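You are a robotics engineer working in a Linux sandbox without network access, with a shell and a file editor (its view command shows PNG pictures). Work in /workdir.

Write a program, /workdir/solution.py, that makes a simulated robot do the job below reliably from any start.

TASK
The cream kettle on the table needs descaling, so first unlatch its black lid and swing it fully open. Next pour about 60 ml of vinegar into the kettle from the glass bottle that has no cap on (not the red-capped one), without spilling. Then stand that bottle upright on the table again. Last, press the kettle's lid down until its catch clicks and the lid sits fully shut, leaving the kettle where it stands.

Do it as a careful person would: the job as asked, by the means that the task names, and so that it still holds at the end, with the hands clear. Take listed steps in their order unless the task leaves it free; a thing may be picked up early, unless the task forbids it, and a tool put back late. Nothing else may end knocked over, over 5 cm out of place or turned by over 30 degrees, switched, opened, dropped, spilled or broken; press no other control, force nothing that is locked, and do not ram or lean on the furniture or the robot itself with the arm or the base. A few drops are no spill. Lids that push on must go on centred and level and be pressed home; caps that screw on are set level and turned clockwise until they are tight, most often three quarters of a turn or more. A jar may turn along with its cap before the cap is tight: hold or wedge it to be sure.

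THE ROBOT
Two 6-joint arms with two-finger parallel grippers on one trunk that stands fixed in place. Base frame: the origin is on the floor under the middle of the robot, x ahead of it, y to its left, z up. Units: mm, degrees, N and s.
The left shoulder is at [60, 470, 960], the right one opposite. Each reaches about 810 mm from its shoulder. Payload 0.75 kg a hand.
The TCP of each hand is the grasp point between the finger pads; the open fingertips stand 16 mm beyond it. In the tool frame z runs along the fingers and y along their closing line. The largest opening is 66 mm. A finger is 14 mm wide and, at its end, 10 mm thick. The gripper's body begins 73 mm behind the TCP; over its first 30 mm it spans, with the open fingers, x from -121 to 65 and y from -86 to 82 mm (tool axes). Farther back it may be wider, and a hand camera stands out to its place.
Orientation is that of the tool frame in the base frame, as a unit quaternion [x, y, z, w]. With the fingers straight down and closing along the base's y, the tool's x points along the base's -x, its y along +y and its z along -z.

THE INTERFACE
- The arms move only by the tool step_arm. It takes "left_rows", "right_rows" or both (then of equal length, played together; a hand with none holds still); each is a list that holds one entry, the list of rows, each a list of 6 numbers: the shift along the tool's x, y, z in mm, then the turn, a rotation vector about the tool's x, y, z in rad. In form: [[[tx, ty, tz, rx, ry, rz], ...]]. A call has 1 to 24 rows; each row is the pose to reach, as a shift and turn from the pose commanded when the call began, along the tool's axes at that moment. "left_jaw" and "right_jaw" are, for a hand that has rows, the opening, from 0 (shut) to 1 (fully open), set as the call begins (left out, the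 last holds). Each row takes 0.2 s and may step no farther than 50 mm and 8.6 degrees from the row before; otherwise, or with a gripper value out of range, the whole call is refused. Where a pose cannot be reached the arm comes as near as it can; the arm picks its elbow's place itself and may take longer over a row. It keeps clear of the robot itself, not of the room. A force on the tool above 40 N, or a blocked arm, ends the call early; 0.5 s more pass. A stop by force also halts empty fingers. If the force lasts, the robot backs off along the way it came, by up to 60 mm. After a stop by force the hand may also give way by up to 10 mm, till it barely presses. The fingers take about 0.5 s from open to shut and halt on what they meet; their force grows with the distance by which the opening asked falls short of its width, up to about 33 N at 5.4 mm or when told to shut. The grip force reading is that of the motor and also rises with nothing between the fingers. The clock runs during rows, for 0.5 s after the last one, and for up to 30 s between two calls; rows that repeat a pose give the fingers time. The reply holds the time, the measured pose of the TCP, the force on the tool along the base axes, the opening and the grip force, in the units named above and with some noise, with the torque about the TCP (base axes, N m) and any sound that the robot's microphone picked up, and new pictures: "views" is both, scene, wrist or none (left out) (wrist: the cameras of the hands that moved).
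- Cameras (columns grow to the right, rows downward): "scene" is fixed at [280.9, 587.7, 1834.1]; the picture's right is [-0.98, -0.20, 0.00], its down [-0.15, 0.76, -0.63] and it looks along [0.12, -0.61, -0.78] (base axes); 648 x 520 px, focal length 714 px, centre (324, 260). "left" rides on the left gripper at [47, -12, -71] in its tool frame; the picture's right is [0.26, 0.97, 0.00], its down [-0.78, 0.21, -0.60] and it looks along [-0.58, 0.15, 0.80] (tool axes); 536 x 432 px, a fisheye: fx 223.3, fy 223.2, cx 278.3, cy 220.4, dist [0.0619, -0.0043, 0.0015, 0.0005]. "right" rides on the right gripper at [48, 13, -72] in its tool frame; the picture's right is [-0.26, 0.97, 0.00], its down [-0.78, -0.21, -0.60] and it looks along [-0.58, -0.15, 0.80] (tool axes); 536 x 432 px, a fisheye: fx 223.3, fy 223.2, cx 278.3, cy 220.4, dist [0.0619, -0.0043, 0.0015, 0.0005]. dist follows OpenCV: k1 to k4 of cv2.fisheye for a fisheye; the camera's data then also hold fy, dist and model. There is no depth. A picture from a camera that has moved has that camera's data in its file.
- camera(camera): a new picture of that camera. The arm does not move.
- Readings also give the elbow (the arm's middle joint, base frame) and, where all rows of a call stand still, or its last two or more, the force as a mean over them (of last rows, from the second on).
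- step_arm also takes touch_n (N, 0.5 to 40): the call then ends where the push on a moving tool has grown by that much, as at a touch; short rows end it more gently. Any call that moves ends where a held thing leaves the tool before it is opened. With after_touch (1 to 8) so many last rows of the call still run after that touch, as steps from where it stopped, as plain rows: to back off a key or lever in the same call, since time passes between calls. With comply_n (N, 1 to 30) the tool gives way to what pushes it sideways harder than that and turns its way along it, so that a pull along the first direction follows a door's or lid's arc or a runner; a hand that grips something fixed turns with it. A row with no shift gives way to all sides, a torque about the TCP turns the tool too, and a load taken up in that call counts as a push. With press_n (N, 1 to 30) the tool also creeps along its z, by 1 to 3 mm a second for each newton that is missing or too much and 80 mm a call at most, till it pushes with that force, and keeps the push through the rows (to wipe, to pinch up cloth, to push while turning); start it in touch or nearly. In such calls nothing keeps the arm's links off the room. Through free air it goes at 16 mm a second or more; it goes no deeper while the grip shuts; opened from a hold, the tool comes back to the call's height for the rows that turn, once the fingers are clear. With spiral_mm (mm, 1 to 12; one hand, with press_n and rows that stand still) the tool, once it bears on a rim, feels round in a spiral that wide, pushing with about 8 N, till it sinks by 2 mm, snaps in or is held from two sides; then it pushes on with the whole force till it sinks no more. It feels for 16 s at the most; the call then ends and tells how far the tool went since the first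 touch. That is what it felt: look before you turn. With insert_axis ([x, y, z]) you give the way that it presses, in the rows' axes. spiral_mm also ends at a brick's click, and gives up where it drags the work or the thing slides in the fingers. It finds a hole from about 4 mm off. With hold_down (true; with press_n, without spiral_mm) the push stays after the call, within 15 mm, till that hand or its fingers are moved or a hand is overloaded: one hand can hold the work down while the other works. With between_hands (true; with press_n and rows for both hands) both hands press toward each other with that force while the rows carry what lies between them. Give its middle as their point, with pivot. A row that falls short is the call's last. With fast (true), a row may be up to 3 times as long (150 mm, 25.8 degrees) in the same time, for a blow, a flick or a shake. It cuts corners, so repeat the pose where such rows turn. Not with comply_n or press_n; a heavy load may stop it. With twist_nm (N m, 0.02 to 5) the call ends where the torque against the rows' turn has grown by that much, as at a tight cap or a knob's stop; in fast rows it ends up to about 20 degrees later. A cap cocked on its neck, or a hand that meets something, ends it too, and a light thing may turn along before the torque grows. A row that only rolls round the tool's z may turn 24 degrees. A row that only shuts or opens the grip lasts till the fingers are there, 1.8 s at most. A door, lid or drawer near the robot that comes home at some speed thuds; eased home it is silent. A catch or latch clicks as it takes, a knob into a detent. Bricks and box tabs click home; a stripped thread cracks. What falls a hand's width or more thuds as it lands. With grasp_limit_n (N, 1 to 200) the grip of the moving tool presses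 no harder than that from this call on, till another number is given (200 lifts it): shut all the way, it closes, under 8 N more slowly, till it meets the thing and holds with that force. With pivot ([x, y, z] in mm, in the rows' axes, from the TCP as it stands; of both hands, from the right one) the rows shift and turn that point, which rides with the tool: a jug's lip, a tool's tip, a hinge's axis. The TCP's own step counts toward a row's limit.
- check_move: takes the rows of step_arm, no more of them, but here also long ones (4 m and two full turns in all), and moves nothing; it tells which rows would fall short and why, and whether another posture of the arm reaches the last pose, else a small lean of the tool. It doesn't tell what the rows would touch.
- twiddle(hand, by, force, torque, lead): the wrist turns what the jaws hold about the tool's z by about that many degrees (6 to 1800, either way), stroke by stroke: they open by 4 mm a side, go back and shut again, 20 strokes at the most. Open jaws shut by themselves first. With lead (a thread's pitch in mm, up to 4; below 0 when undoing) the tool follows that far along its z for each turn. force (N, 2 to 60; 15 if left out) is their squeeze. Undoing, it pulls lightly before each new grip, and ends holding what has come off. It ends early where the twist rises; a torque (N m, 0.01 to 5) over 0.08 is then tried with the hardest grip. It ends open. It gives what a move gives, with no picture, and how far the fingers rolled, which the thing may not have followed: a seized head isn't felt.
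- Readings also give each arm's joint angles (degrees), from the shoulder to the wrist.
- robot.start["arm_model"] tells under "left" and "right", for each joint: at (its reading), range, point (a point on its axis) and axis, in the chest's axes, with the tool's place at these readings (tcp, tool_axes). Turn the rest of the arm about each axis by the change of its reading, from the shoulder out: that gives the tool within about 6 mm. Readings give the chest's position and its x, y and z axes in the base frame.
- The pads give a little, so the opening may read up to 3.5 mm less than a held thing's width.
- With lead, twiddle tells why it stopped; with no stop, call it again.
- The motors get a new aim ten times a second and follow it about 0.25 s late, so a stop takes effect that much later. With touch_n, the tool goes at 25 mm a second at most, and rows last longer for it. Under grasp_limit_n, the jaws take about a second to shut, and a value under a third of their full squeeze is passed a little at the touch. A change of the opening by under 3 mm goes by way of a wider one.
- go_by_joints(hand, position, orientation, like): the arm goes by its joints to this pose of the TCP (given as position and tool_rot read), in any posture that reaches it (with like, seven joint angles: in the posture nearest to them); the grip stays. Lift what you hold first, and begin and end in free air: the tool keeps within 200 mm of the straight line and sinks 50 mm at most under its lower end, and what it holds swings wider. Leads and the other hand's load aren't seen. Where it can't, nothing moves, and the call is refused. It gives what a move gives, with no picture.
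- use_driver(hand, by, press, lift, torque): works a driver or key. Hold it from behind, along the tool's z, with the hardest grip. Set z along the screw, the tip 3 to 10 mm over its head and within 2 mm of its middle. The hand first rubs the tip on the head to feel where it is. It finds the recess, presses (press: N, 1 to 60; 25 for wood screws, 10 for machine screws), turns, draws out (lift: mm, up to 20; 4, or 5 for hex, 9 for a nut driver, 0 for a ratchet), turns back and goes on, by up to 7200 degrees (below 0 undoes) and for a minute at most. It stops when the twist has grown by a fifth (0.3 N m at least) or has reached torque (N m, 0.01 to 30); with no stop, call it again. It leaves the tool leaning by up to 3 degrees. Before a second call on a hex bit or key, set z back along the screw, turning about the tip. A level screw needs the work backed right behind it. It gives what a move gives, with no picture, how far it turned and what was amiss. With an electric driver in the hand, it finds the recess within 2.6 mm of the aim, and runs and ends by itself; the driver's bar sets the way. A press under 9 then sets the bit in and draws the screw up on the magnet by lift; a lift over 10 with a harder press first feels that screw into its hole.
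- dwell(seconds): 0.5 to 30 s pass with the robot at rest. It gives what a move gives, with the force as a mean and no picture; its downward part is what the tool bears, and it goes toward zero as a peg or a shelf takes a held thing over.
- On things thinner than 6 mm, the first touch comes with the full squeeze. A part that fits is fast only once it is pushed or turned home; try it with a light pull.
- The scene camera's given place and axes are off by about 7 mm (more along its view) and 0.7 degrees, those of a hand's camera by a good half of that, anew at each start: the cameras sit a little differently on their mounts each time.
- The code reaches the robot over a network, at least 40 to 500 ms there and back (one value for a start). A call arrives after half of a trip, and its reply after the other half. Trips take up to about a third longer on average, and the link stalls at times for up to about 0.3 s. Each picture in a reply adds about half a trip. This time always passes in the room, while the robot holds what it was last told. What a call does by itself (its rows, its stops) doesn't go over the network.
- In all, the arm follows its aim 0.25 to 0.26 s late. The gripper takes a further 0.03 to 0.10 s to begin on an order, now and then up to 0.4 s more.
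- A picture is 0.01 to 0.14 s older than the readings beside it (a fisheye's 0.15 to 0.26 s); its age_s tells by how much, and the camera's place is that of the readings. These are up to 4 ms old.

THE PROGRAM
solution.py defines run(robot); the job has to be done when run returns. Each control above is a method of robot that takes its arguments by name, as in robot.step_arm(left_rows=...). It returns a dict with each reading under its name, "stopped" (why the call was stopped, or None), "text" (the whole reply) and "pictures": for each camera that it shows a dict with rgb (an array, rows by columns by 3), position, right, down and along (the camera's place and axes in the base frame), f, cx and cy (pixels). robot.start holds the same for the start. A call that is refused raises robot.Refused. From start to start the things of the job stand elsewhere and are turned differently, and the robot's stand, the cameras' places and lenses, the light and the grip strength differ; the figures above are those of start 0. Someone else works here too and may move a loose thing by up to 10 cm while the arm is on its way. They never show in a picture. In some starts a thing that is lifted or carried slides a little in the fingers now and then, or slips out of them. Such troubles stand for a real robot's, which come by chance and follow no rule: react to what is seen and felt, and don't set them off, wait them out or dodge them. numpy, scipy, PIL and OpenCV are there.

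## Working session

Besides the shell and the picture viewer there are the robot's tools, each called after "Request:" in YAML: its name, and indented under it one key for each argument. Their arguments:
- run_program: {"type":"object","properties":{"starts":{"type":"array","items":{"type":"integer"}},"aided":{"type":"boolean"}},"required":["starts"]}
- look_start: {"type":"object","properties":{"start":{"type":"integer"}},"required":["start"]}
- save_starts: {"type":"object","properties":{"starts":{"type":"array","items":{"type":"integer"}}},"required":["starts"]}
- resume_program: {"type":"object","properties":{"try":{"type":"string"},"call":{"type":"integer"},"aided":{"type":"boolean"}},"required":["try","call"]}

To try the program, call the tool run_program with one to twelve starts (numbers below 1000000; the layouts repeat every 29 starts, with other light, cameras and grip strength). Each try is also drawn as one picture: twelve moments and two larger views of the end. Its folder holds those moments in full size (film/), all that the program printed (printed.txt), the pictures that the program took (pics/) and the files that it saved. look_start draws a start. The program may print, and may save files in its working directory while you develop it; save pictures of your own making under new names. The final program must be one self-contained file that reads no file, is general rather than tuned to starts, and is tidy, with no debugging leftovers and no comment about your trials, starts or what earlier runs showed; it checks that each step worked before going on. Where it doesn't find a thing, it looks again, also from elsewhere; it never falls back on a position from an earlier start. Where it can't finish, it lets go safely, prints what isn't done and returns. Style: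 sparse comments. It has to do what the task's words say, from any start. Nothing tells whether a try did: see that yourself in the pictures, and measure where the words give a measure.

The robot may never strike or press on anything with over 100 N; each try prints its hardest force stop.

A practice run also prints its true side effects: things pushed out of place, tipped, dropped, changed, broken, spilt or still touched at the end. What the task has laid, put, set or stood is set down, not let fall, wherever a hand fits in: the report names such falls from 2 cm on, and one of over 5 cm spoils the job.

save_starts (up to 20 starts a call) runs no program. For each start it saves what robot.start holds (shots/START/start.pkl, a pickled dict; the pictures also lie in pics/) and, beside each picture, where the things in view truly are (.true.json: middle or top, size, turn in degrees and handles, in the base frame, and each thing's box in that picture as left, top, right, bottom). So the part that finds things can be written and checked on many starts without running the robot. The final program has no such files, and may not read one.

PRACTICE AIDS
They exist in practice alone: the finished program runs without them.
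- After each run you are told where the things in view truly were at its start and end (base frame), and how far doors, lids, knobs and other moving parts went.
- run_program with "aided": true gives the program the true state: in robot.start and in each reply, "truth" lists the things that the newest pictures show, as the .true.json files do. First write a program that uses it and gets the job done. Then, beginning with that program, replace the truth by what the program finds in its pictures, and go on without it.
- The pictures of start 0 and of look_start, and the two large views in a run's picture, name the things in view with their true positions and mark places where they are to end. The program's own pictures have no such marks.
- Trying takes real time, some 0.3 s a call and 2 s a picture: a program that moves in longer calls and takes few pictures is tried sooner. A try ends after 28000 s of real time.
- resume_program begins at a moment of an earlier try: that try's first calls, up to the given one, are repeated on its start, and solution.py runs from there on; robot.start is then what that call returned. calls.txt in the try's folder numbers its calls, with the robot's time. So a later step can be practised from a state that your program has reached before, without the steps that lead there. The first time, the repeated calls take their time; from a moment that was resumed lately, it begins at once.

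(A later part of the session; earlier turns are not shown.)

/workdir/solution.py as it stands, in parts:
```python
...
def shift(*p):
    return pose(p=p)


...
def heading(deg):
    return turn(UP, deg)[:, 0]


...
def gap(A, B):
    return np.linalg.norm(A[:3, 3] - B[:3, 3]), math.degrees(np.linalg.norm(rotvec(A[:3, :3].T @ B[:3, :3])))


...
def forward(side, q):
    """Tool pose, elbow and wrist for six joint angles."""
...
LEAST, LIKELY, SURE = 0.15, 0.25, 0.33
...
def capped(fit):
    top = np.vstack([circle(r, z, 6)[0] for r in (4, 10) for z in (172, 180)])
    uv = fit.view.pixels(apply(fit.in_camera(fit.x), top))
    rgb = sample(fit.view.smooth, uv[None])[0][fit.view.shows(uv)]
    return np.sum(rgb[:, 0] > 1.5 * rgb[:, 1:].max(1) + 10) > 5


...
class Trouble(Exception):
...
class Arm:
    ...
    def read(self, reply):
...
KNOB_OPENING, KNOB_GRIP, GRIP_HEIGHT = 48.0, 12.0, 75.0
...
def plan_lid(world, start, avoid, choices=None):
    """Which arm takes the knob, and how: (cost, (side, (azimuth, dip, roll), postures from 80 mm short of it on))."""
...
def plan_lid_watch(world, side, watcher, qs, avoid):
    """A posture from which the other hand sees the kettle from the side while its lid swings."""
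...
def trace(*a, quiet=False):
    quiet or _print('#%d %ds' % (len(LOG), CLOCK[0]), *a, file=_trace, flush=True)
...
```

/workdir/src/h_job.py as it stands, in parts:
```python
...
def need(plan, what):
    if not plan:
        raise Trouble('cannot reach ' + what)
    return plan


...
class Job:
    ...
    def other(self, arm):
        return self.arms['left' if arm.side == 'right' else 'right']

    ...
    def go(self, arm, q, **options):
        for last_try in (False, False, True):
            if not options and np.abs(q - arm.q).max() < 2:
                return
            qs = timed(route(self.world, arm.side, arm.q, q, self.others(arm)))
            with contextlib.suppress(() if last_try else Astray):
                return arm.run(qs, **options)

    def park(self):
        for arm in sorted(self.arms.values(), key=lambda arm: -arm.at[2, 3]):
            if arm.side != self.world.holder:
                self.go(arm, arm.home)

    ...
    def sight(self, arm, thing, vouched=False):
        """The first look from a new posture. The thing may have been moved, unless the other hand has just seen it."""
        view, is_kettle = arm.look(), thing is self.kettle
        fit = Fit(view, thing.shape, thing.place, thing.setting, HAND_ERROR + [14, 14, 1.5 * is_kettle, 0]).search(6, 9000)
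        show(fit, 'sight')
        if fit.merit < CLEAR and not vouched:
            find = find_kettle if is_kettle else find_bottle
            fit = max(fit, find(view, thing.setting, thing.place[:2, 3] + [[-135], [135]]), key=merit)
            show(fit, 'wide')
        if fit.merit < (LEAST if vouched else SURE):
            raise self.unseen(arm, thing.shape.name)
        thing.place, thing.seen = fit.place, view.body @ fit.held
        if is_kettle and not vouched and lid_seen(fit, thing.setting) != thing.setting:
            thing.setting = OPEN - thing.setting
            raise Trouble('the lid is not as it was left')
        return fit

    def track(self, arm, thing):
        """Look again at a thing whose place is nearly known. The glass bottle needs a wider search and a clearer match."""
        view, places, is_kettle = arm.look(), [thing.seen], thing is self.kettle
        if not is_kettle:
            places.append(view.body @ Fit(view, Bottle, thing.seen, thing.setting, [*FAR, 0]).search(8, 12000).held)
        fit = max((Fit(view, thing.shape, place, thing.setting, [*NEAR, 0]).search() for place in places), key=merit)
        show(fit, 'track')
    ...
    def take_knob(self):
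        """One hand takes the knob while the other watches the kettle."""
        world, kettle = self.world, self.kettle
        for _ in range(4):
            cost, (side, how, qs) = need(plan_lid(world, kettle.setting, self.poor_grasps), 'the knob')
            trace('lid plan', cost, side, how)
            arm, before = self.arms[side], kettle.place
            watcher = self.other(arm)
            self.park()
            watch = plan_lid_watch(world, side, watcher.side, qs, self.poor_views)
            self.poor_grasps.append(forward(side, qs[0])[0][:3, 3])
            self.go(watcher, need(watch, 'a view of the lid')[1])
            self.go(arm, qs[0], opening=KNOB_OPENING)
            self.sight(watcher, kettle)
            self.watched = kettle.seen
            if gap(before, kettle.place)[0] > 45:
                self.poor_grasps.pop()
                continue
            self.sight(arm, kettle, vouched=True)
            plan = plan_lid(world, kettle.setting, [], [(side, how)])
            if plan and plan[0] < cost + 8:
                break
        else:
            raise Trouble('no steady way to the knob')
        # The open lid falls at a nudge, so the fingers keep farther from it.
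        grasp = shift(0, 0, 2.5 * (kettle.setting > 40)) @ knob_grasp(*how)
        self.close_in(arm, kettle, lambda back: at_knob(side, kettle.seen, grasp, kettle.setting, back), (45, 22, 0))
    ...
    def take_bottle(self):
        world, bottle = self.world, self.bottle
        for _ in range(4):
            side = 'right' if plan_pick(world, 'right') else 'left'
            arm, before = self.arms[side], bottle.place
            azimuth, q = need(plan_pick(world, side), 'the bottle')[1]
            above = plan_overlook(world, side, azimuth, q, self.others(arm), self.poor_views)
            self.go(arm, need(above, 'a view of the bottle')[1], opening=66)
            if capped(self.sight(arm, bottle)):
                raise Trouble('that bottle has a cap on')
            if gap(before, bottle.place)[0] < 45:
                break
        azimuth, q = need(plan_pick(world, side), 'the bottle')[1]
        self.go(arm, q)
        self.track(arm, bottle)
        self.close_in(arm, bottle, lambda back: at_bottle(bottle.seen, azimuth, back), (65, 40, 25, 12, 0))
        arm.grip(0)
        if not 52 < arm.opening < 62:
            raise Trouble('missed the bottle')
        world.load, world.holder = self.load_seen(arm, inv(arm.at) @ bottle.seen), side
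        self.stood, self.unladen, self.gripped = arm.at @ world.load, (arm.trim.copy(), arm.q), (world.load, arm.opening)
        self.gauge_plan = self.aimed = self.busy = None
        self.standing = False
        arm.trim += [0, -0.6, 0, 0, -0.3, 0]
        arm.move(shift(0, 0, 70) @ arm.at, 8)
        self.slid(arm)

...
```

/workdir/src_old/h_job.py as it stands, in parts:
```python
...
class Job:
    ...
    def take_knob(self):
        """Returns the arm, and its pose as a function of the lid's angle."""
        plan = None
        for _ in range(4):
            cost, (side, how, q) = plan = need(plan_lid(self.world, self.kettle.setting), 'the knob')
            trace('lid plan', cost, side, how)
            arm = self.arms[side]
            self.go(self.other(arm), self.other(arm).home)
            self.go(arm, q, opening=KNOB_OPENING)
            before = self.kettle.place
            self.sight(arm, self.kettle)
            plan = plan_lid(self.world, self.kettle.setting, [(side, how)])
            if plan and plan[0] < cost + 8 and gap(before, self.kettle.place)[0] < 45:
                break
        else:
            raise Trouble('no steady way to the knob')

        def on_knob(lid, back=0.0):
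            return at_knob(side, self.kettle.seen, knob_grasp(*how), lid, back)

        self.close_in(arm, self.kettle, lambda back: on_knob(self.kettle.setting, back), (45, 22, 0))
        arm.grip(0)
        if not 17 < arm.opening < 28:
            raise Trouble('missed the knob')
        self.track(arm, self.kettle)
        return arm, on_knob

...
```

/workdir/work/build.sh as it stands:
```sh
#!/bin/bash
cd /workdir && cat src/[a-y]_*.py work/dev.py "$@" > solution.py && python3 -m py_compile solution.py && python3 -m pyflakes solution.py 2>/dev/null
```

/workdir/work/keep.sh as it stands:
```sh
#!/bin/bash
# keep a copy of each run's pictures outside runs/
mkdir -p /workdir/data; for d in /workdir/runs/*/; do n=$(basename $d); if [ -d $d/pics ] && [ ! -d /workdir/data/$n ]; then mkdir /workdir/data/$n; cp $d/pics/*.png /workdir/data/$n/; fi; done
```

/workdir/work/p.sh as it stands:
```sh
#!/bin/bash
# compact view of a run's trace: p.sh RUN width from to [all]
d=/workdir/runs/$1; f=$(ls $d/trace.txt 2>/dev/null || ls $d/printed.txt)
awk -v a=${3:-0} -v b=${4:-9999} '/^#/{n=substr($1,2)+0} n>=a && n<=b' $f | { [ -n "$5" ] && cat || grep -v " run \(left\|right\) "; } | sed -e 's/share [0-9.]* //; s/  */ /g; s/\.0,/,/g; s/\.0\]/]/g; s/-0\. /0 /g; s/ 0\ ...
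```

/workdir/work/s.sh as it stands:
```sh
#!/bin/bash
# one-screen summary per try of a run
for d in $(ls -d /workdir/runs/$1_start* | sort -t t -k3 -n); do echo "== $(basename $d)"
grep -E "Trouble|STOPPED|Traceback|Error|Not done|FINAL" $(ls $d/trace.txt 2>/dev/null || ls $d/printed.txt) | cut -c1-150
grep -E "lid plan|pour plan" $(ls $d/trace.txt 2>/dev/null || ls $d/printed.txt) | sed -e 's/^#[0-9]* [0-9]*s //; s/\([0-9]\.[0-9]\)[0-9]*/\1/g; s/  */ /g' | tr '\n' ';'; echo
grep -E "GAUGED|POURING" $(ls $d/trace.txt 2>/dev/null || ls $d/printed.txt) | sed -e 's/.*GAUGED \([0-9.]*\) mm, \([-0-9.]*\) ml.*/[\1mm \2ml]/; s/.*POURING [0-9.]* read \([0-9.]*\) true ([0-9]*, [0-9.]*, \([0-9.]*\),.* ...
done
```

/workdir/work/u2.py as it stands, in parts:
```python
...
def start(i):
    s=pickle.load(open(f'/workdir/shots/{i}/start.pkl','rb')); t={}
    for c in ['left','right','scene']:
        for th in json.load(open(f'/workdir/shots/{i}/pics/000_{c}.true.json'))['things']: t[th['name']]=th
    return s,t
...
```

```bash
cd /workdir; python3 - <<'E'
p='src/h_job.py'; s=open(p).read()
def rep(a,b):
    global s
    assert s.count(a)==1,(s.count(a),a); s=s.replace(a,b)
rep("if fit.merit < (LEAST if vouched else SURE):","if fit.merit < (LEAST if vouched else LIKELY if is_kettle else SURE):")
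rep('''            raise Trouble('the lid is not as it was left')
        return fit
''','''            raise Trouble('the lid is not as it was left')
        if not is_kettle and capped(fit):
            raise Trouble('that bottle has a cap on')

    def still_there(self, arm, thing):
        before = thing.place
        self.sight(arm, thing)
        return gap(before, thing.place)[0] < 45
''')
old=s[s.index("        for _ in range(4):\n            cost, (side, how, qs)"):s.index("            self.sight(arm, kettle, vouched=True)")]
rep(old,'''        for _ in range(5):
            cost, (side, how, qs) = need(plan_lid(world, kettle.setting, self.poor_grasps), 'the knob')
            trace('lid plan', cost, side, how)
            arm, watcher = self.arms[side], self.other(self.arms[side])
            self.park()
            self.go(watcher, need(plan_lid_watch(world, side, watcher.side, qs, self.poor_views), 'a view of the lid')[1])
            if not self.still_there(watcher, kettle):
                continue
            self.poor_grasps.append(forward(side, qs[0])[0][:3, 3])
            self.go(arm, qs[0], opening=KNOB_OPENING)
            if not self.still_there(watcher, kettle):
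                continue
            self.watched = kettle.seen
''')
rep('''            if capped(self.sight(arm, bottle)):
                raise Trouble('that bottle has a cap on')
            if gap(before, bottle.place)[0] < 45:
                break
''','''            if self.still_there(arm, bottle):
                break
''')
rep("arm, before = self.arms[side], bottle.place","arm = self.arms[side]")
open(p,'w').write(s)
E
cat > work/x_moved.py <<'E'


_locate, _count = Job.locate, [0]
def _moved_locate(self):
    _locate(self); _count[0] += 1
    rng = np.random.default_rng(int(abs(self.robot.start['left_position'][0] * 10 + self.kettle.place[0, 3])))
    d = heading(rng.uniform(0, 360)) * rng.uniform(60, 95)
    if _count[0] == 1: self.kettle.place = shift(*d) @ self.kettle.place
    if _count[0] == 2:
        self.bottle.place = shift(*d) @ self.bottle.place
    trace('FAKE MOVE', _count[0], d.round())
Job.locate = _moved_locate
_moved_locate.__name__ = 'locate'
_gauge = Job.gauge
def gauge(self):
    _gauge(self)
    if not self.pours and not hasattr(self, 'faked'):
        self.faked = True; self.kettle.place = shift(50, 60, 0) @ self.kettle.place; trace('FAKE MOVE kettle')
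Job.gauge = gauge
E
work/build.sh work/x_moved.py; tail -30 solution.py | head -12
```

```text
_run = run
def run(robot):
    try:
        robot = Spy(robot); _run(robot)
        v = View(robot.camera(camera='scene')['pictures']['scene']); f = scene_level(v); f0 = scene_level(View(robot.start['pictures']['scene'])); show(f, 'final'); f and trace('FINAL scene level %.1f (%.2f) from %.1f: %.0f ml' % (f.setting, f.merit, f0.setting, (f0.setting - f.setting) * ML_PER_MM))
    finally:
        slim = lambda r: dict(r, pictures={c: dict(p, rgb=None) for c, p in (r.get('pictures') or {}).items()})
        pickle.dump(([(m, kw, slim(r)) for m, kw, r in LOG], FITS), open('log.pkl', 'wb'))
        for k in range(0, len(SHOTS), 20):
            ims = SHOTS[k:k + 20]; ims += [ims[0] * 0] * (-len(ims) % 5)
            cv2.imwrite('fits%d.jpg' % (k // 20), np.vstack([np.hstack(ims[i:i + 5]) for i in range(0, len(ims), 5)]))
```

Request:
run_program:
  starts: [30,31,33,34]
  aided: true

```text
start 30: the program ran to its end; ended at 709 s after 259 calls; force stops 0; side effects: none; picture: runs/029_start30/film.png
truly, at the start (base frame, mm): kettle lid middle [381.0, 168.0, 1019.0], turned to -0.0 degrees (shut 0.0, open 82.0); vinegar bottle middle [422.0, -151.0, 911.0], turned 135.0 degrees; kettle middle [374.0, 140.0, 918.0], turned -103.0 degrees; work table top [680.0, 200.0, 820.0], turned -90.0 degrees; lid middle [400.0, -300.0, 828.0], turned -90.0 degrees; kettle switch middle [274.0, 139.0, 842.0], turned to -0.0 degrees (shut 0.0, open 14.0)
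truly, at the end (base frame, mm): kettle lid middle [383.0, 169.0, 1019.0], turned to -0.0 degrees (shut 0.0, open 82.0); vinegar bottle middle [423.0, -150.0, 911.0], turned 135.0 degrees; kettle middle [375.0, 142.0, 918.0], turned -105.0 degrees; work table top [680.0, 200.0, 820.0], turned -90.0 degrees; lid middle [400.0, -300.0, 828.0], turned -90.0 degrees; kettle switch middle [276.0, 144.0, 842.0], turned to 0.0 degrees (shut 0.0, open 14.0)
truly, parts that move: kettle lid turns from 0 (shut) to 82 (open) degrees: -0 at the start, -0 to 82 on the way, -0 at the end; kettle switch turns from 0 (shut) to 14 (open) degrees: -0 at the start, -0 to -0 on the way, 0 at the end; right table drawer slides from 0 (shut) to 320 (open) mm: 0 at the start, 0 to 0 on the way, 0 at the end
Trouble: cannot reach the kettle with the bottle
Done; poured about 55 ml.

start 31: the program ran to its end; ended at 965 s after 356 calls; force stops 0; side effects: none; picture: runs/029_start31/film.png
truly, at the start (base frame, mm): kettle lid middle [357.0, 127.0, 1019.0], turned to -0.0 degrees (shut 0.0, open 82.0); vinegar bottle middle [271.0, -98.0, 911.0], turned 152.0 degrees; kettle middle [373.0, 150.0, 918.0], turned 55.0 degrees; work table top [630.0, 200.0, 820.0], turned -90.0 degrees; lid middle [350.0, -300.0, 828.0], turned -90.0 degrees; kettle switch middle [466.0, 114.0, 842.0], turned to -0.0 degrees (shut 0.0, open 14.0)
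truly, at the end (base frame, mm): kettle lid middle [356.0, 128.0, 1019.0], turned to -0.0 degrees (shut 0.0, open 82.0); vinegar bottle middle [277.0, -97.0, 911.0], turned 156.0 degrees; kettle middle [373.0, 150.0, 918.0], turned 56.0 degrees; lid middle [350.0, -300.0, 828.0], turned -90.0 degrees; kettle switch middle [466.0, 116.0, 842.0], turned to 0.0 degrees (shut 0.0, open 14.0)
truly, parts that move: kettle lid turns from 0 (shut) to 82 (open) degrees: -0 at the start, -0 to 82 on the way, -0 at the end; kettle switch turns from 0 (shut) to 14 (open) degrees: -0 at the start, -0 to -0 on the way, 0 at the end
Done; poured about 55 ml.

start 33: the program ran to its end; ended at 684 s after 242 calls; force stops 0; side effects: none; picture: runs/029_start33/film.png
truly, at the start (base frame, mm): kettle lid middle [395.0, 22.0, 1019.0], turned to -0.0 degrees (shut 0.0, open 82.0); vinegar bottle middle [366.0, -197.0, 911.0], turned 70.0 degrees; kettle middle [404.0, 49.0, 918.0], turned 72.0 degrees; work table top [630.0, 150.0, 820.0], turned -90.0 degrees; lid middle [350.0, -350.0, 828.0], turned -90.0 degrees
truly, at the end (base frame, mm): kettle lid middle [395.0, 25.0, 1019.0], turned to -0.0 degrees (shut 0.0, open 82.0); vinegar bottle middle [369.0, -197.0, 911.0], turned 70.0 degrees; kettle middle [405.0, 51.0, 918.0], turned 72.0 degrees; work table top [630.0, 150.0, 820.0], turned -90.0 degrees; lid middle [350.0, -350.0, 828.0], turned -90.0 degrees
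truly, parts that move: kettle lid turns from 0 (shut) to 82 (open) degrees: -0 at the start, -0 to 82 on the way, -0 at the end; kettle switch turns from 0 (shut) to 14 (open) degrees: -0 at the start, -0 to -0 on the way, 0 at the end
Done; poured about 61 ml.

start 34: the program ran to its end; ended at 1029 s after 280 calls; force stops 0; side effects: vinegar is still touched; picture: runs/029_start34/film.png
truly, at the start (base frame, mm): kettle lid middle [383.0, 123.0, 1019.0], turned to -0.0 degrees (shut 0.0, open 82.0); vinegar bottle middle [352.0, -111.0, 911.0], turned -8.0 degrees; kettle middle [367.0, 100.0, 918.0], turned -123.0 degrees; work table top [630.0, 250.0, 820.0], turned -90.0 degrees; lid middle [350.0, -250.0, 828.0], turned -90.0 degrees
truly, at the end (base frame, mm): kettle lid middle [356.0, 82.0, 1076.0], turned to 81.9 degrees (shut 0.0, open 82.0); vinegar bottle middle [373.0, -112.0, 912.0], turned -21.0 degrees; kettle middle [367.0, 101.0, 918.0], turned -123.0 degrees; work table top [630.0, 250.0, 820.0], turned -90.0 degrees; lid middle [350.0, -250.0, 828.0], turned -90.0 degrees; right table drawer middle [421.0, -65.0, 721.0], slid to 0.0 (shut 0.0, open 320.0); teaspoon middle [610.0, -95.0, 827.0], turned 10.0 degrees; kettle switch middle [273.0, 132.0, 842.0], turned to 0.0 degrees (shut 0.0, open 14.0); side plate middle [595.0, -240.0, 830.0], turned -90.0 degrees; small bowl middle [676.0, 124.0, 845.0], turned 92.0 degrees; lid middle [810.0, -150.0, 998.0], turned -102.0 degrees; chopping board middle [678.0, 185.0, 822.0], turned 92.0 degrees; sponge middle [630.0, -430.0, 836.0]; sauce bottle middle [810.0, -150.0, 911.0], turned -102.0 degrees; funnel middle [780.0, -280.0, 882.0], turned -50.0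 degrees
truly, parts that move: kettle lid turns from 0 (shut) to 82 (open) degrees: -0 at the start, -0 to 82 on the way, 81.9 at the end; kettle switch turns from 0 (shut) to 14 (open) degrees: -0 at the start, -0 to -0 on the way, 0 at the end; right table drawer slides from 0 (shut) to 320 (open) mm: 0 at the start, 0 to 0 on the way, 0 at the end
Trouble: the bottle does not come to stand
Trouble: the bottle does not come to stand
Trouble: the bottle does not come to stand
Trouble: the bottle does not come to stand
Trouble: the bottle does not come to stand
Trouble: the bottle does not come to stand
Trouble: the bottle does not come to stand
Trouble: the bottle does not come to stand
Trouble: the bottle does not come to stand
Trouble: the bottle does not come to stand
Trouble: the bottle does not come to stand
Trouble: the bottle does not come to stand
Trouble: the bottle does not come to stand
Trouble: the bottle does not come to stand
Not done: pouring (0 ml measured), standing the bottle, shutting the lid, clearing the hands
```

```bash
cd /workdir; work/keep.sh; work/s.sh 029; work/p.sh 029_start34 210 50 125 all | cut -c1-210
```

```text
== 029_start30
#88 269s Trouble: cannot reach the kettle with the bottle
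#260 709s FINAL scene level 54.6 (0.78) from 80.6: 59 ml
lid plan 9.2 left (80, 25, 180);lid plan 9.4 left (90, 30, 180);pour plan (290, -90, 350) [ 68. 23. 63. 61. 32. -62.] 4.4;lid plan 9.0 left (80, 30, 180);
[79.6mm 0.0ml] 82.68(82.5) [80.2mm -1.3ml] 86.64(86.5) [65.0mm 33.3ml] 88.42(88.5) [55.3mm 55.3ml] 
== 029_start31
#357 965s FINAL scene level -1.0 (0.70) from -1.0: 0 ml
lid plan 14.3 left (0, 80, 0);lid plan 16.5 left (40, 90, 0);pour plan (250, 90, 260) [ 56. 29. 70. -80. 20. 83.] 14.9;pour plan (140, -105, 240) [ 68. 15. 96. 108. 24. -115.] 3.4;pour plan (140, -105, 240) [ 64. 11. 102. 106. 30. -116.] 4.8;lid plan 15.2 left (40, 90, 0);
[80.8mm 0.0ml] 82.61(84.5) [76.3mm 10.2ml] 86.28(87.5) [57.8mm 52.3ml] 85.12(86.5) [58.6mm 50.6ml] 85.84(87.5) [56.6mm 55.0ml] 
== 029_start33
#243 683s FINAL scene level 53.9 (0.71) from 80.4: 60 ml
lid plan 17.2 left (210, 70, 180);pour plan (110, -90, 260) [ 59. 16. 91. -87. -32. 78.] 4.5;pour plan (100, -90, 260) [ 64. 10. 100. -72. -20. 67.] 5.6;lid plan 18.6 left (300, 30, 180);
[80.0mm 0.0ml] 82.68(83.25) [80.1mm -0.3ml] 86.4(86.5) [59.3mm 47.0ml] 87.56(88.1) [53.2mm 60.9ml] 
== 029_start34
#192 513s Trouble: the bottle does not come to stand
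#200 566s Trouble: the bottle does not come to stand
#208 615s Trouble: the bottle does not come to stand
#216 664s Trouble: the bottle does not come to stand
#224 715s Trouble: the bottle does not come to stand
#232 767s Trouble: the bottle does not come to stand
#240 826s Trouble: the bottle does not come to stand
#248 878s Trouble: the bottle does not come to stand
#256 934s Trouble: the bottle does not come to stand
#264 987s Trouble: the bottle does not come to stand
#268 998s Trouble: the bottle does not come to stand
#272 1009s Trouble: the bottle does not come to stand
#276 1019s Trouble: the bottle does not come to stand
#280 1029s Trouble: the bottle does not come to stand
#280 1029s Not done: pouring (0 ml measured), standing the bottle, shutting the lid, clearing the hands
#281 1029s FINAL scene level 80.6 (0.67) from 83.4: 6 ml
lid plan 10.4 left (90, 25, 180);lid plan 11.7 left (110, 40, 180);
[79.6mm 0.0ml] 
#50 163s run left 1 at [ 337.8 74.1 1089.3] err [ 0.4 0.1 -0.1] q [-79. 25. 98. 102. 95. 130.] trim [0 0.2 -0.2 -0.7 -0.2 0.4] F [-1.2 1.5 -1.1] open 23.3
#51 165s eased 5 23.4
#52 167s eased 2 23.4
#53 169s let go [ 0.1 -0.1 0 ]
#54 170s run left 4 at [ 314. 70.1 1081.3] err [ 3.2 0 -1.7] q [-82. 26. 98. 100. 98. 130.] trim [-0.2 0.1 -0.1 -0.6 -0.1 0.2] F [ 1.8 -1.3 5.5] open 55.8
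#55 170s lid edges [0. 0.77]
#55 170s FIT watch Kettle merit 0.51 support 89 x [ 0.5 0 -1.3 -0.5 -0.3 -1.1 0 0 0 1.7] setting 83.7 lid 81.9 [367, 101, 918] -123.0 0 [352, -111, 911] 0
#56 174s run left 3 at [ 281.2 65.3 1073.2] err [ 0.9 0.6 -0.5] q [-86. 27. 98. 97. 102. 130.] trim [-0.3 0.1 -0.1 -0.6 0 0.1] F [1.8 2. 4.6] open 55.8
#57 175s run left 1 at [ 272.5 64.4 1070.9] err [ 0.9 0.7 -0.1] q [-87. 27. 98. 97. 102. 129.] trim [-0.4 0.1 -0.3 -0.6 0 0.2] F [1.2 6.8 4.1] open 55.8
#58 175s lid edges [0. 0.75]
#58 175s FIT watch Kettle merit 0.52 support 91 x [ 0.5 -0.1 -1.2 -0.3 -0.2 -0.9 0 0 0 2. ] setting 84.0 lid 81.9 [367, 101, 918] -123.0 0 [352, -111, 911] 0
#60 188s run right 33 at [ 302. -468.1 1155.9] err [ 1.3 1.8 -2.8] q [ 0 -19. 91. 0 109. 0.] trim [-0.1 -0.1 0.2 0.2 0.1 -0.2] F [11.7 0.6 5.8] open 65.6
#63 203s run left 39 at [ 300.4 465.4 1159.2] err [ 0.1 -4.4 0.8] q [ -1. -19. 91. -1. 109. 0.] trim [-0.1 0 -0.1 -0.3 -0.1 0 ] F [ 1.5 -1.7 -7.7] open 55.8
#63 203s STEP locate
#64 203s FIT locate Kettle merit 0.22 support 35 x [ 0.4 -0.5 -2.7 0.2 0.1 0 0.3 0 0 0 ] setting 0.0 lid 81.9 [367, 101, 918] -123.0 0 [352, -111, 911] 0
#64 203s FIT locate Bottle merit 0.71 support 80 x [ 0.4 0.2 1. -0.1 0 0.1 0.6 0.9 0 1.6] setting 82.1 lid 81.9 [367, 101, 918] -123.0 0 [352, -111, 911] 0
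#65 226s run left 10 at [ 300.3 327.3 1238.7] err [ 0.3 -2.7 -1.3] q [-29. -22. 80. -3. 98. 5.] trim [ 0.2 -0.2 0 -0.4 -0.2 0.3] F [ 1.4 1.9 -6.1] open 55.8
#66 226s FIT locate Kettle merit 0.61 support 105 x [ 1. -0.1 6.5 0.3 1. -0.7 -0.3 0.3 -0.2 0 ] setting 82.0 lid 81.9 [367, 101, 918] -123.0 0 [352, -111, 911] 0
#66 226s lid edges [0. 0.73]
#67 248s run left 11 at [ 298.5 468.5 1159.9] err [-1.8 -1.3 1.5] q [ 0 -20. 91. 0 109. 0.] trim [ 0.2 0.2 -0.2 -0.2 0 0.1] F [ 0.2 -0.3 3.2] open 55.8
#67 248s FAKE MOVE 2 [ 31. -56. 0.]
#67 248s STEP take_bottle
#68 252s run right 12 at [ 316.5 -249.7 1043.6] err [ 0.2 -1.6 -4.3] q [ 35. -24. 124. 14. 48. -16.] trim [-0.1 -0.2 0.1 0.6 0 -0.4] F [10.1 5.7 5.1] open 65.6
#69 252s FIT sight Bottle merit 0.41 support 44 x [ 8.2 -15.1 -2.4 5.5 2.1 0.8 -15.3 49.4 0 0 ] setting 80.5 lid 81.9 [367, 101, 918] -123.0 0 [352, -111, 911] 0
#69 252s FIT wide Bottle merit 0.41 support 44 x [ 8.2 -15.1 -2.4 5.5 2.1 0.8 -15.3 49.4 0 0 ] setting 80.5 lid 81.9 [367, 101, 918] -123.0 0 [352, -111, 911] 0
#70 256s run right 4 at [ 307.5 -206.8 1049.3] err [-0.6 -1.3 1.4] q [ 41. -20. 120. 14. 47. -16.] trim [-0.2 0 0 0.7 0.1 -0.4] F [-8. -7.2 -5.7] open 65.6
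#71 256s FIT sight Bottle merit 0.57 support 65 x [ 4.2 -5.9 3.2 3.7 2. -0.8 -10.4 14.1 0 0 ] setting 80.5 lid 81.9 [367, 101, 918] -123.0 0 [352, -111, 911] 0
#73 265s run right 25 at [ 304.6 -191.3 917.5] err [ 3.3 -2.9 0 ] q [ 49. 8. 158. 0 -63. -1.] trim [ 0.3 0.1 0 0.9 0 -0.1] F [ 1.4 3.9 10.3] open 65.6
#74 265s FIT track Bottle merit 0.62 support 53 x [ 0.5 0.1 0.3 0 -0.3 0.1 0 0 0 0 ] setting 80.5 lid 81.9 [367, 101, 918] -123.0 0 [352, -111, 911] 0
#75 268s run right 2 at [ 333.2 -173.9 918.2] err [ 1.7 -2.1 0 ] q [ 45. 10. 151. -5. -60. 3.] trim [ 0.4 0.1 -0.1 0.7 0.1 0.2] F [-7.9 -5.9 5.7] open 65.6
#76 268s FIT track Bottle merit 0.55 support 48 x [ 1.3 -2.4 -1.4 0.4 0 -0.1 0 0 0 0 ] setting 80.5 lid 81.9 [367, 101, 918] -123.0 0 [352, -111, 911] 0
#77 270s run right 2 at [ 347.7 -151.5 912.7] err [ 1.4 -1.3 -1.4] q [ 47. 14. 146. -3. -57. 4.] trim [ 0.4 0.2 0 0.4 -0.4 0.4] F [-6.2 -7.6 1.9] open 65.6
#78 270s FIT track Bottle merit 0.51 support 42 x [-0.7 -0.4 -0.4 0.1 0.5 -0.4 0 0 0 0 ] setting 80.5 lid 81.9 [367, 101, 918] -123.0 0 [352, -111, 911] 0
#79 273s run right 2 at [ 355.8 -138.7 908.2] err [ 1.8 -1.2 1.8] q [ 47. 18. 143. -3. -60. 4.] trim [ 0.5 0.4 0 0.4 -0.6 0.4] F [-5.4 -6.5 8.8] open 65.6
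#80 274s run right 1 at [ 354.5 -136.9 908.4] err [0.5 0.6 2. ] q [ 47. 18. 143. -3. -60. 4.] trim [ 0.5 0.4 0 0.4 -0.6 0.3] F [-2. -4.9 9.4] open 65.6
#81 275s run right 1 at [ 354.6 -136.7 907.2] err [0.6 0.8 0.8] q [ 48. 18. 143. -3. -61. 4.] trim [ 0.4 0.4 0.1 0.1 -0.4 0.3] F [-0.2 -3.3 4.5] open 65.6
#82 275s FIT track Bottle merit 0.45 support 36 x [-0.3 0.1 0.1 0 0 0.1 0 0 0 0 ] setting 80.5 lid 81.9 [367, 101, 918] -123.0 0 [352, -111, 911] 0
#83 278s run right 2 at [ 359.1 -129.7 901.5] err [-1.3 0.1 -1.2] q [ 48. 20. 141. -3. -60. 3.] trim [ 0.4 0.3 0 0.3 -0.3 0.3] F [-6.9 -8. 5.7] open 65.6
#84 279s run right 1 at [ 359.3 -129.5 899.5] err [-1.1 0.3 -3.2] q [ 47. 20. 141. -3. -59. 3.] trim [ 0.4 0.2 0.1 0.6 -0.6 0.3] F [-6.5 -5.6 0.8] open 65.6
#85 280s run right 1 at [ 361.2 -129.9 902.4] err [ 0.8 -0.1 -0.3] q [ 48. 20. 141. -2. -60. 3.] trim [ 0.4 0.1 0.1 0.4 -0.5 0.3] F [-2.6 -4.5 1.9] open 65.6
#86 280s FIT track Bottle merit 0.40 support 35 x [ 0.1 0.3 0.1 0.1 0 -0.5 0 0 0 0 ] setting 80.5 lid 81.9 [367, 101, 918] -123.0 0 [352, -111, 911] 0
#87 283s run right 5 at [ 376.3 -115.4 930.5] err [-2.5 0.3 -6.4] q [ 47. 14. 136. -3. -47. 2.] trim [ 0.2 -0.2 0 0.2 -0.5 0.5] F [ -2.3 0.1 -13.5] open 65.6
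#88 284s run right 1 at [ 378.2 -115.2 933.7] err [-0.6 0.5 -3.2] q [ 47. 14. 136. -4. -47. 2.] trim [ 0.3 -0.3 0 0.6 -0.8 0.4] F [ -2.6 -0.9 -13.5] open 65.6
#89 285s run right 1 at [ 379.3 -115.1 936.5] err [ 0.5 0.6 -0.4] q [ 47. 14. 136. -4. -47. 2.] trim [ 0.3 -0.4 0.1 0.7 -0.6 0.4] F [ 1. 2.8 -9.5] open 65.6
#90 285s FIT track Bottle merit 0.38 support 29 x [ 1.8 0.3 -0.5 0 0.3 -0.3 0 0 0 0 ] setting 80.5 lid 81.9 [367, 101, 918] -123.0 0 [356, -112, 912] 3
#91 288s run right 2 at [ 379.2 -111.4 934.8] err [ 0 -0.1 8.2] q [ 47. 15. 135. -4. -49. 6.] trim [ 0.3 0 0 0.6 -0.4 0.3] F [-8.7 -7.6 8.7] open 65.6
#92 289s run right 1 at [ 378.9 -109.9 930.5] err [-0.3 1.4 3.9] q [ 47. 16. 135. -4. -49. 6.] trim [ 0.3 0.2 0.1 0.7 -0.2 0.1] F [-7.9 -6. 5.8] open 65.6
#93 290s run right 1 at [ 379.4 -110.5 927.6] err [0.2 0.8 1. ] q [ 47. 16. 135. -4. -49. 5.] trim [ 0.2 0.1 0.1 0.5 -0.1 0.3] F [-4.2 -3.8 6.6] open 65.6
#95 293s FIT load Bottle merit 0.37 support 30 x [ 3.4 0.7 0.4 0.1 0.1 0.1 0 0 0 0 ] setting -1.0 lid 81.9 [367, 101, 918] -123.0 0 [356, -113, 912] 3
#96 296s run right 9 at [ 378.1 -112.6 986.2] err [ -0.9 -2.4 -10.1] q [ 47. 4. 133. -5. -34. 7.] trim [ 0.2 -0.8 -0.2 0.5 -0.4 0.4] F [ 1.1 0.2 -16.8] open 57.3
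#97 296s FIT load Bottle merit 0.50 support 37 x [-0.8 0.2 -0.3 0 0.4 0.2 0 0 0 0 ] setting -1.0 lid 81.9 [367, 101, 918] -123.0 0 [357, -116, 972] 2
#97 296s slid [27.6 0 1.8 0 -6. 0 ] in all [0 0 0 0 0 0.] 57.3
#97 296s STEP gauge
#99 315s run right 25 at [ 398.8 -133.4 1083. ] err [-2.3 1.1 6.2] q [ 28. -2. 115. 89. 44. -106.] trim [ 0 -0.4 -0.1 0.9 0 0 ] F [-1.7 2.2 3.2] open 56.9
#100 315s FIT load Bottle merit 0.51 support 37 x [-0.3 -0.2 0.2 0 -0.2 -0.2 0 0 0 0 ] setting -1.0 lid 81.9 [367, 101, 918] -123.0 0 [386, -142, 1066] 6
#100 315s slid [ 3.1 0 -0.5 0 1.6 0 ] in all [27.6 0 1.8 0 -6. 0 ] 56.9
#102 325s run left 20 at [ 332.1 -63.1 1156.8] err [3.8 0.1 1.2] q [-60. 27. 42. -9. 71. 104.] trim [ 0.1 -0.1 0.3 -0.4 -0.2 0 ] F [ 3.1 -4.5 8.8] open 55.8
#103 325s level steps 1.333 0.091 0.0
#103 325s FIT gauge Bottle merit 0.58 support 47 x [12. -1.7 10.3 4.1 -2.1 0 0 0 0 0 ] setting 79.6 lid 81.9 [367, 101, 918] -123.0 0 [387, -143, 1063] 6
#103 325s level steps 1.333 0.091 0.0
#103 325s GAUGED 79.6 mm, 0.0 ml after tilt None
#103 325s FAKE MOVE kettle
#103 325s STEP stand_bottle
#105 335s run left 20 at [ 300.5 467.6 1157.6] err [ 0.2 -2.2 -0.8] q [ 0 -19. 91. 0 109. -0.] trim [ 0.2 -0.1 0.2 -0.2 -0.1 0 ] F [11.5 -1. 7.4] open 55.8
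#106 335s FIT load Bottle merit 0.50 support 36 x [-0.1 0 -0.1 0 0.1 0.1 0 0 0 0 ] setting -1.0 lid 81.9 [367, 101, 918] -123.0 0 [387, -143, 1062] 6
#106 335s slid [ 2.2 0 0.7 0 0.3 0 ] in all [27.6 0 1.8 0 -6. 0 ] 56.9
#108 343s run right 24 at [ 385.1 -107.6 1012.8] err [ 0.3 -1.6 -0.2] q [ 47. 0 128. -10. -19. 12.] trim [ 0 -0.3 -0.1 0.4 -0.2 0.3] F [0.1 1.2 5.9] open 56.9
#109 343s FIT load Bottle merit 0.52 support 38 x [ 0.1 0.2 -0.2 0 0.3 0.2 0 0 0 0 ] setting -1.0 lid 81.9 [367, 101, 918] -123.0 0 [366, -112, 999] 6
#109 343s slid [ 1.7 0 0.7 0 0.5 0 ] in all [27.6 0 1.8 0 -6. 0 ] 56.9
#110 346s run right 3 at [ 385. -107.3 984.3] err [ 0.2 -1.3 -0.7] q [ 47. 4. 130. -8. -26. 10.] trim [ 0 -0.3 -0.2 0.3 -0.2 0.3] F [0.9 0.3 5.5] open 56.9
#111 347s run right 3 at [ 385.4 -107. 972.9] err [ 0.6 -1. -0.1] q [ 47. 6. 130. -7. -28. 9.] trim [ 0.1 -0.2 -0.2 0.2 -0.3 0.4] F [1. 0.1 3.7] open 56.9
#112 348s run right 1 at [ 385.8 -107.5 970.1] err [ 1. -1.5 0.1] q [ 47. 6. 130. -7. -28. 9.] trim [ 0.1 -0.2 -0.2 0.2 -0.3 0.4] F [0.7 1. 4.8] open 56.9
#113 349s run right 1 at [ 385.5 -107. 966.4] err [ 0.7 -1. -0.6] q [ 47. 7. 131. -7. -29. 8.] trim [ 0.1 -0.2 -0.2 0.2 -0.3 0.4] F [2.8 0.3 3.6] open 56.9
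#114 350s run right 1 at [ 385.4 -106.9 964. ] err [ 0.6 -0.9 0 ] q [ 47. 7. 131. -6. -29. 8.] trim [ 0.1 -0.2 -0.2 0.2 -0.3 0.4] F [1.6 0.8 5.5] open 56.9
#115 351s run right 1 at [ 385.6 -106.7 960.4] err [ 0.8 -0.7 -0.6] q [ 47. 8. 131. -7. -30. 8.] trim [ 0.1 -0.2 -0.2 0.2 -0.3 0.4] F [ 0.7 -0.1 5.1] open 56.9
#116 352s run right 1 at [ 385.7 -106.7 958.3] err [ 0.9 -0.7 0.3] q [ 47. 8. 131. -7. -31. 8.] trim [ 0.1 -0.2 -0.2 0.2 -0.3 0.4] F [2.2 0.8 5.6] open 56.9
#117 353s run right 1 at [ 385.6 -106.6 955.7] err [ 0.8 -0.6 0.7] q [ 47. 9. 131. -6. -31. 8.] trim [ 0.1 -0.2 -0.2 0.2 -0.3 0.4] F [2. 1.1 4.4] open 56.9
#118 354s run right 1 at [ 385.3 -106.8 952.2] err [ 0.5 -0.8 0.2] q [ 47. 9. 131. -6. -32. 8.] trim [ 0.1 -0.2 -0.2 0.2 -0.3 0.4] F [2.2 0.6 5. ] open 56.9
#119 355s run right 1 at [ 385.1 -106.9 948.4] err [ 0.3 -0.9 -0.6] q [ 47. 10. 131. -6. -33. 8.] trim [ 0.1 -0.2 -0.2 0.2 -0.3 0.4] F [ 0.5 -0.4 4.5] open 56.9
#120 356s run right 1 at [ 385.1 -106.8 945.5] err [ 0.3 -0.8 -0.5] q [ 47. 10. 131. -6. -33. 8.] trim [ 0.1 -0.2 -0.2 0.2 -0.3 0.4] F [2.6 0.9 5.1] open 56.9
#121 357s run right 1 at [ 385.1 -106.7 943. ] err [ 0.3 -0.7 0 ] q [ 47. 11. 132. -6. -34. 8.] trim [ 0.1 -0.2 -0.2 0.2 -0.3 0.4] F [0. 0.7 5. ] open 56.9
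#122 358s run right 1 at [ 384.8 -106.9 940.7] err [0 -0.9 0.7] q [ 47. 11. 132. -6. -34. 7.] trim [ 0.1 -0.2 -0.2 0.2 -0.3 0.4] F [0.1 1.4 5.2] open 56.9
#123 359s run right 1 at [ 384.6 -106.5 937. ] err [-0.2 -0.5 0 ] q [ 47. 12. 132. -6. -35. 7.] trim [ 0.1 -0.2 -0.2 0.2 -0.3 0.4] F [0.6 0.3 5.3] open 56.9
#124 360s run right 1 at [ 384.4 -106.8 935.1] err [-0.4 -0.8 1.1] q [ 47. 12. 132. -6. -35. 7.] trim [ 0.1 -0.2 -0.2 0.2 -0.3 0.4] F [2.1 1.7 5.6] open 56.9
#125 361s run right 1 at [ 384.4 -106.6 932.1] err [-0.4 -0.6 1.1] q [ 47. 12. 132. -6. -36. 7.] trim [ 0.1 -0.2 -0.2 0.2 -0.3 0.4] F [1.1 1.8 4.7] open 56.9
```

```bash
cd /workdir; ls; ls work | head -80; wc -l src/*.py; cat work/build.sh work/keep.sh work/s.sh
```

```text
__pycache__
data
pics
runs
shots
solution.py
src
src_old
start0
work
b0.png
b1.png
base.py
build.sh
bundle.py
cal_f.py
cal_f2.py
cal_f3.py
cal_f4.py
cal_k.py
d1.npy
d2.npy
dev.py
diag_pour.py
e1.py
e2.py
e3.py
e4.py
e5.py
e6.py
edge.py
fing.pkl
g1.py
g2.py
g3.py
g_l.py
g_set.py
g_t.py
g_u.py
g_v.py
gauges.pkl
k0.png
k1.png
k1.py
k2.py
k3.jpg
k3.py
k4.py
k5.py
k6.py
k7.py
keep.sh
kin.py
kmodel.py
kp.pkl
l_f.py
l_p.py
l_set.py
l_t.py
lidf.pkl
lids.pkl
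m0.png
m1.png
m2.png
m3.png
m4.png
m5.png
mont.py
o1.txt
o2.txt
p.sh
plot.py
r_rel.py
r_rel2.py
r_tr.py
s.sh
solid.py
solution_018.py
src_017
src_018
src_022
summ.py
t1.py
t2.py
t3.py
t4.py
t5.py
t6.py
t7.py
t_aim.py
  185 src/a_geom.py
  247 src/b_vision.py
  170 src/c_shapes.py
   74 src/d_find.py
  121 src/e_arm.py
  100 src/f_world.py
  263 src/g_plan.py
  566 src/h_job.py
 1726 total
#!/bin/bash
cd /workdir && cat src/[a-y]_*.py work/dev.py "$@" > solution.py && python3 -m py_compile solution.py && python3 -m pyflakes solution.py 2>/dev/null
#!/bin/bash
# keep a copy of each run's pictures outside runs/
mkdir -p /workdir/data; for d in /workdir/runs/*/; do n=$(basename $d); if [ -d $d/pics ] && [ ! -d /workdir/data/$n ]; then mkdir /workdir/data/$n; cp $d/pics/*.png /workdir/data/$n/; fi; done
#!/bin/bash
# one-screen summary per try of a run
for d in $(ls -d /workdir/runs/$1_start* | sort -t t -k3 -n); do echo "== $(basename $d)"
grep -E "Trouble|STOPPED|Traceback|Error|Not done|FINAL" $(ls $d/trace.txt 2>/dev/null || ls $d/printed.txt) | cut -c1-150
grep -E "lid plan|pour plan" $(ls $d/trace.txt 2>/dev/null || ls $d/printed.txt) | sed -e 's/^#[0-9]* [0-9]*s //; s/\([0-9]\.[0-9]\)[0-9]*/\1/g; s/  */ /g' | tr '\n' ';'; echo
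grep -E "GAUGED|POURING" $(ls $d/trace.txt 2>/dev/null || ls $d/printed.txt) | sed -e 's/.*GAUGED \([0-9.]*\) mm, \([-0-9.]*\) ml.*/[\1mm \2ml]/; s/.*POURING [0-9.]* read \([0-9.]*\) true ([0-9]*, [0-9.]*, \([0-9.]*\),.*/\1(\2)/; s/.*POURING \([0-9.]*\) .*/\1/' | tr '\n' ' '; echo
done
```

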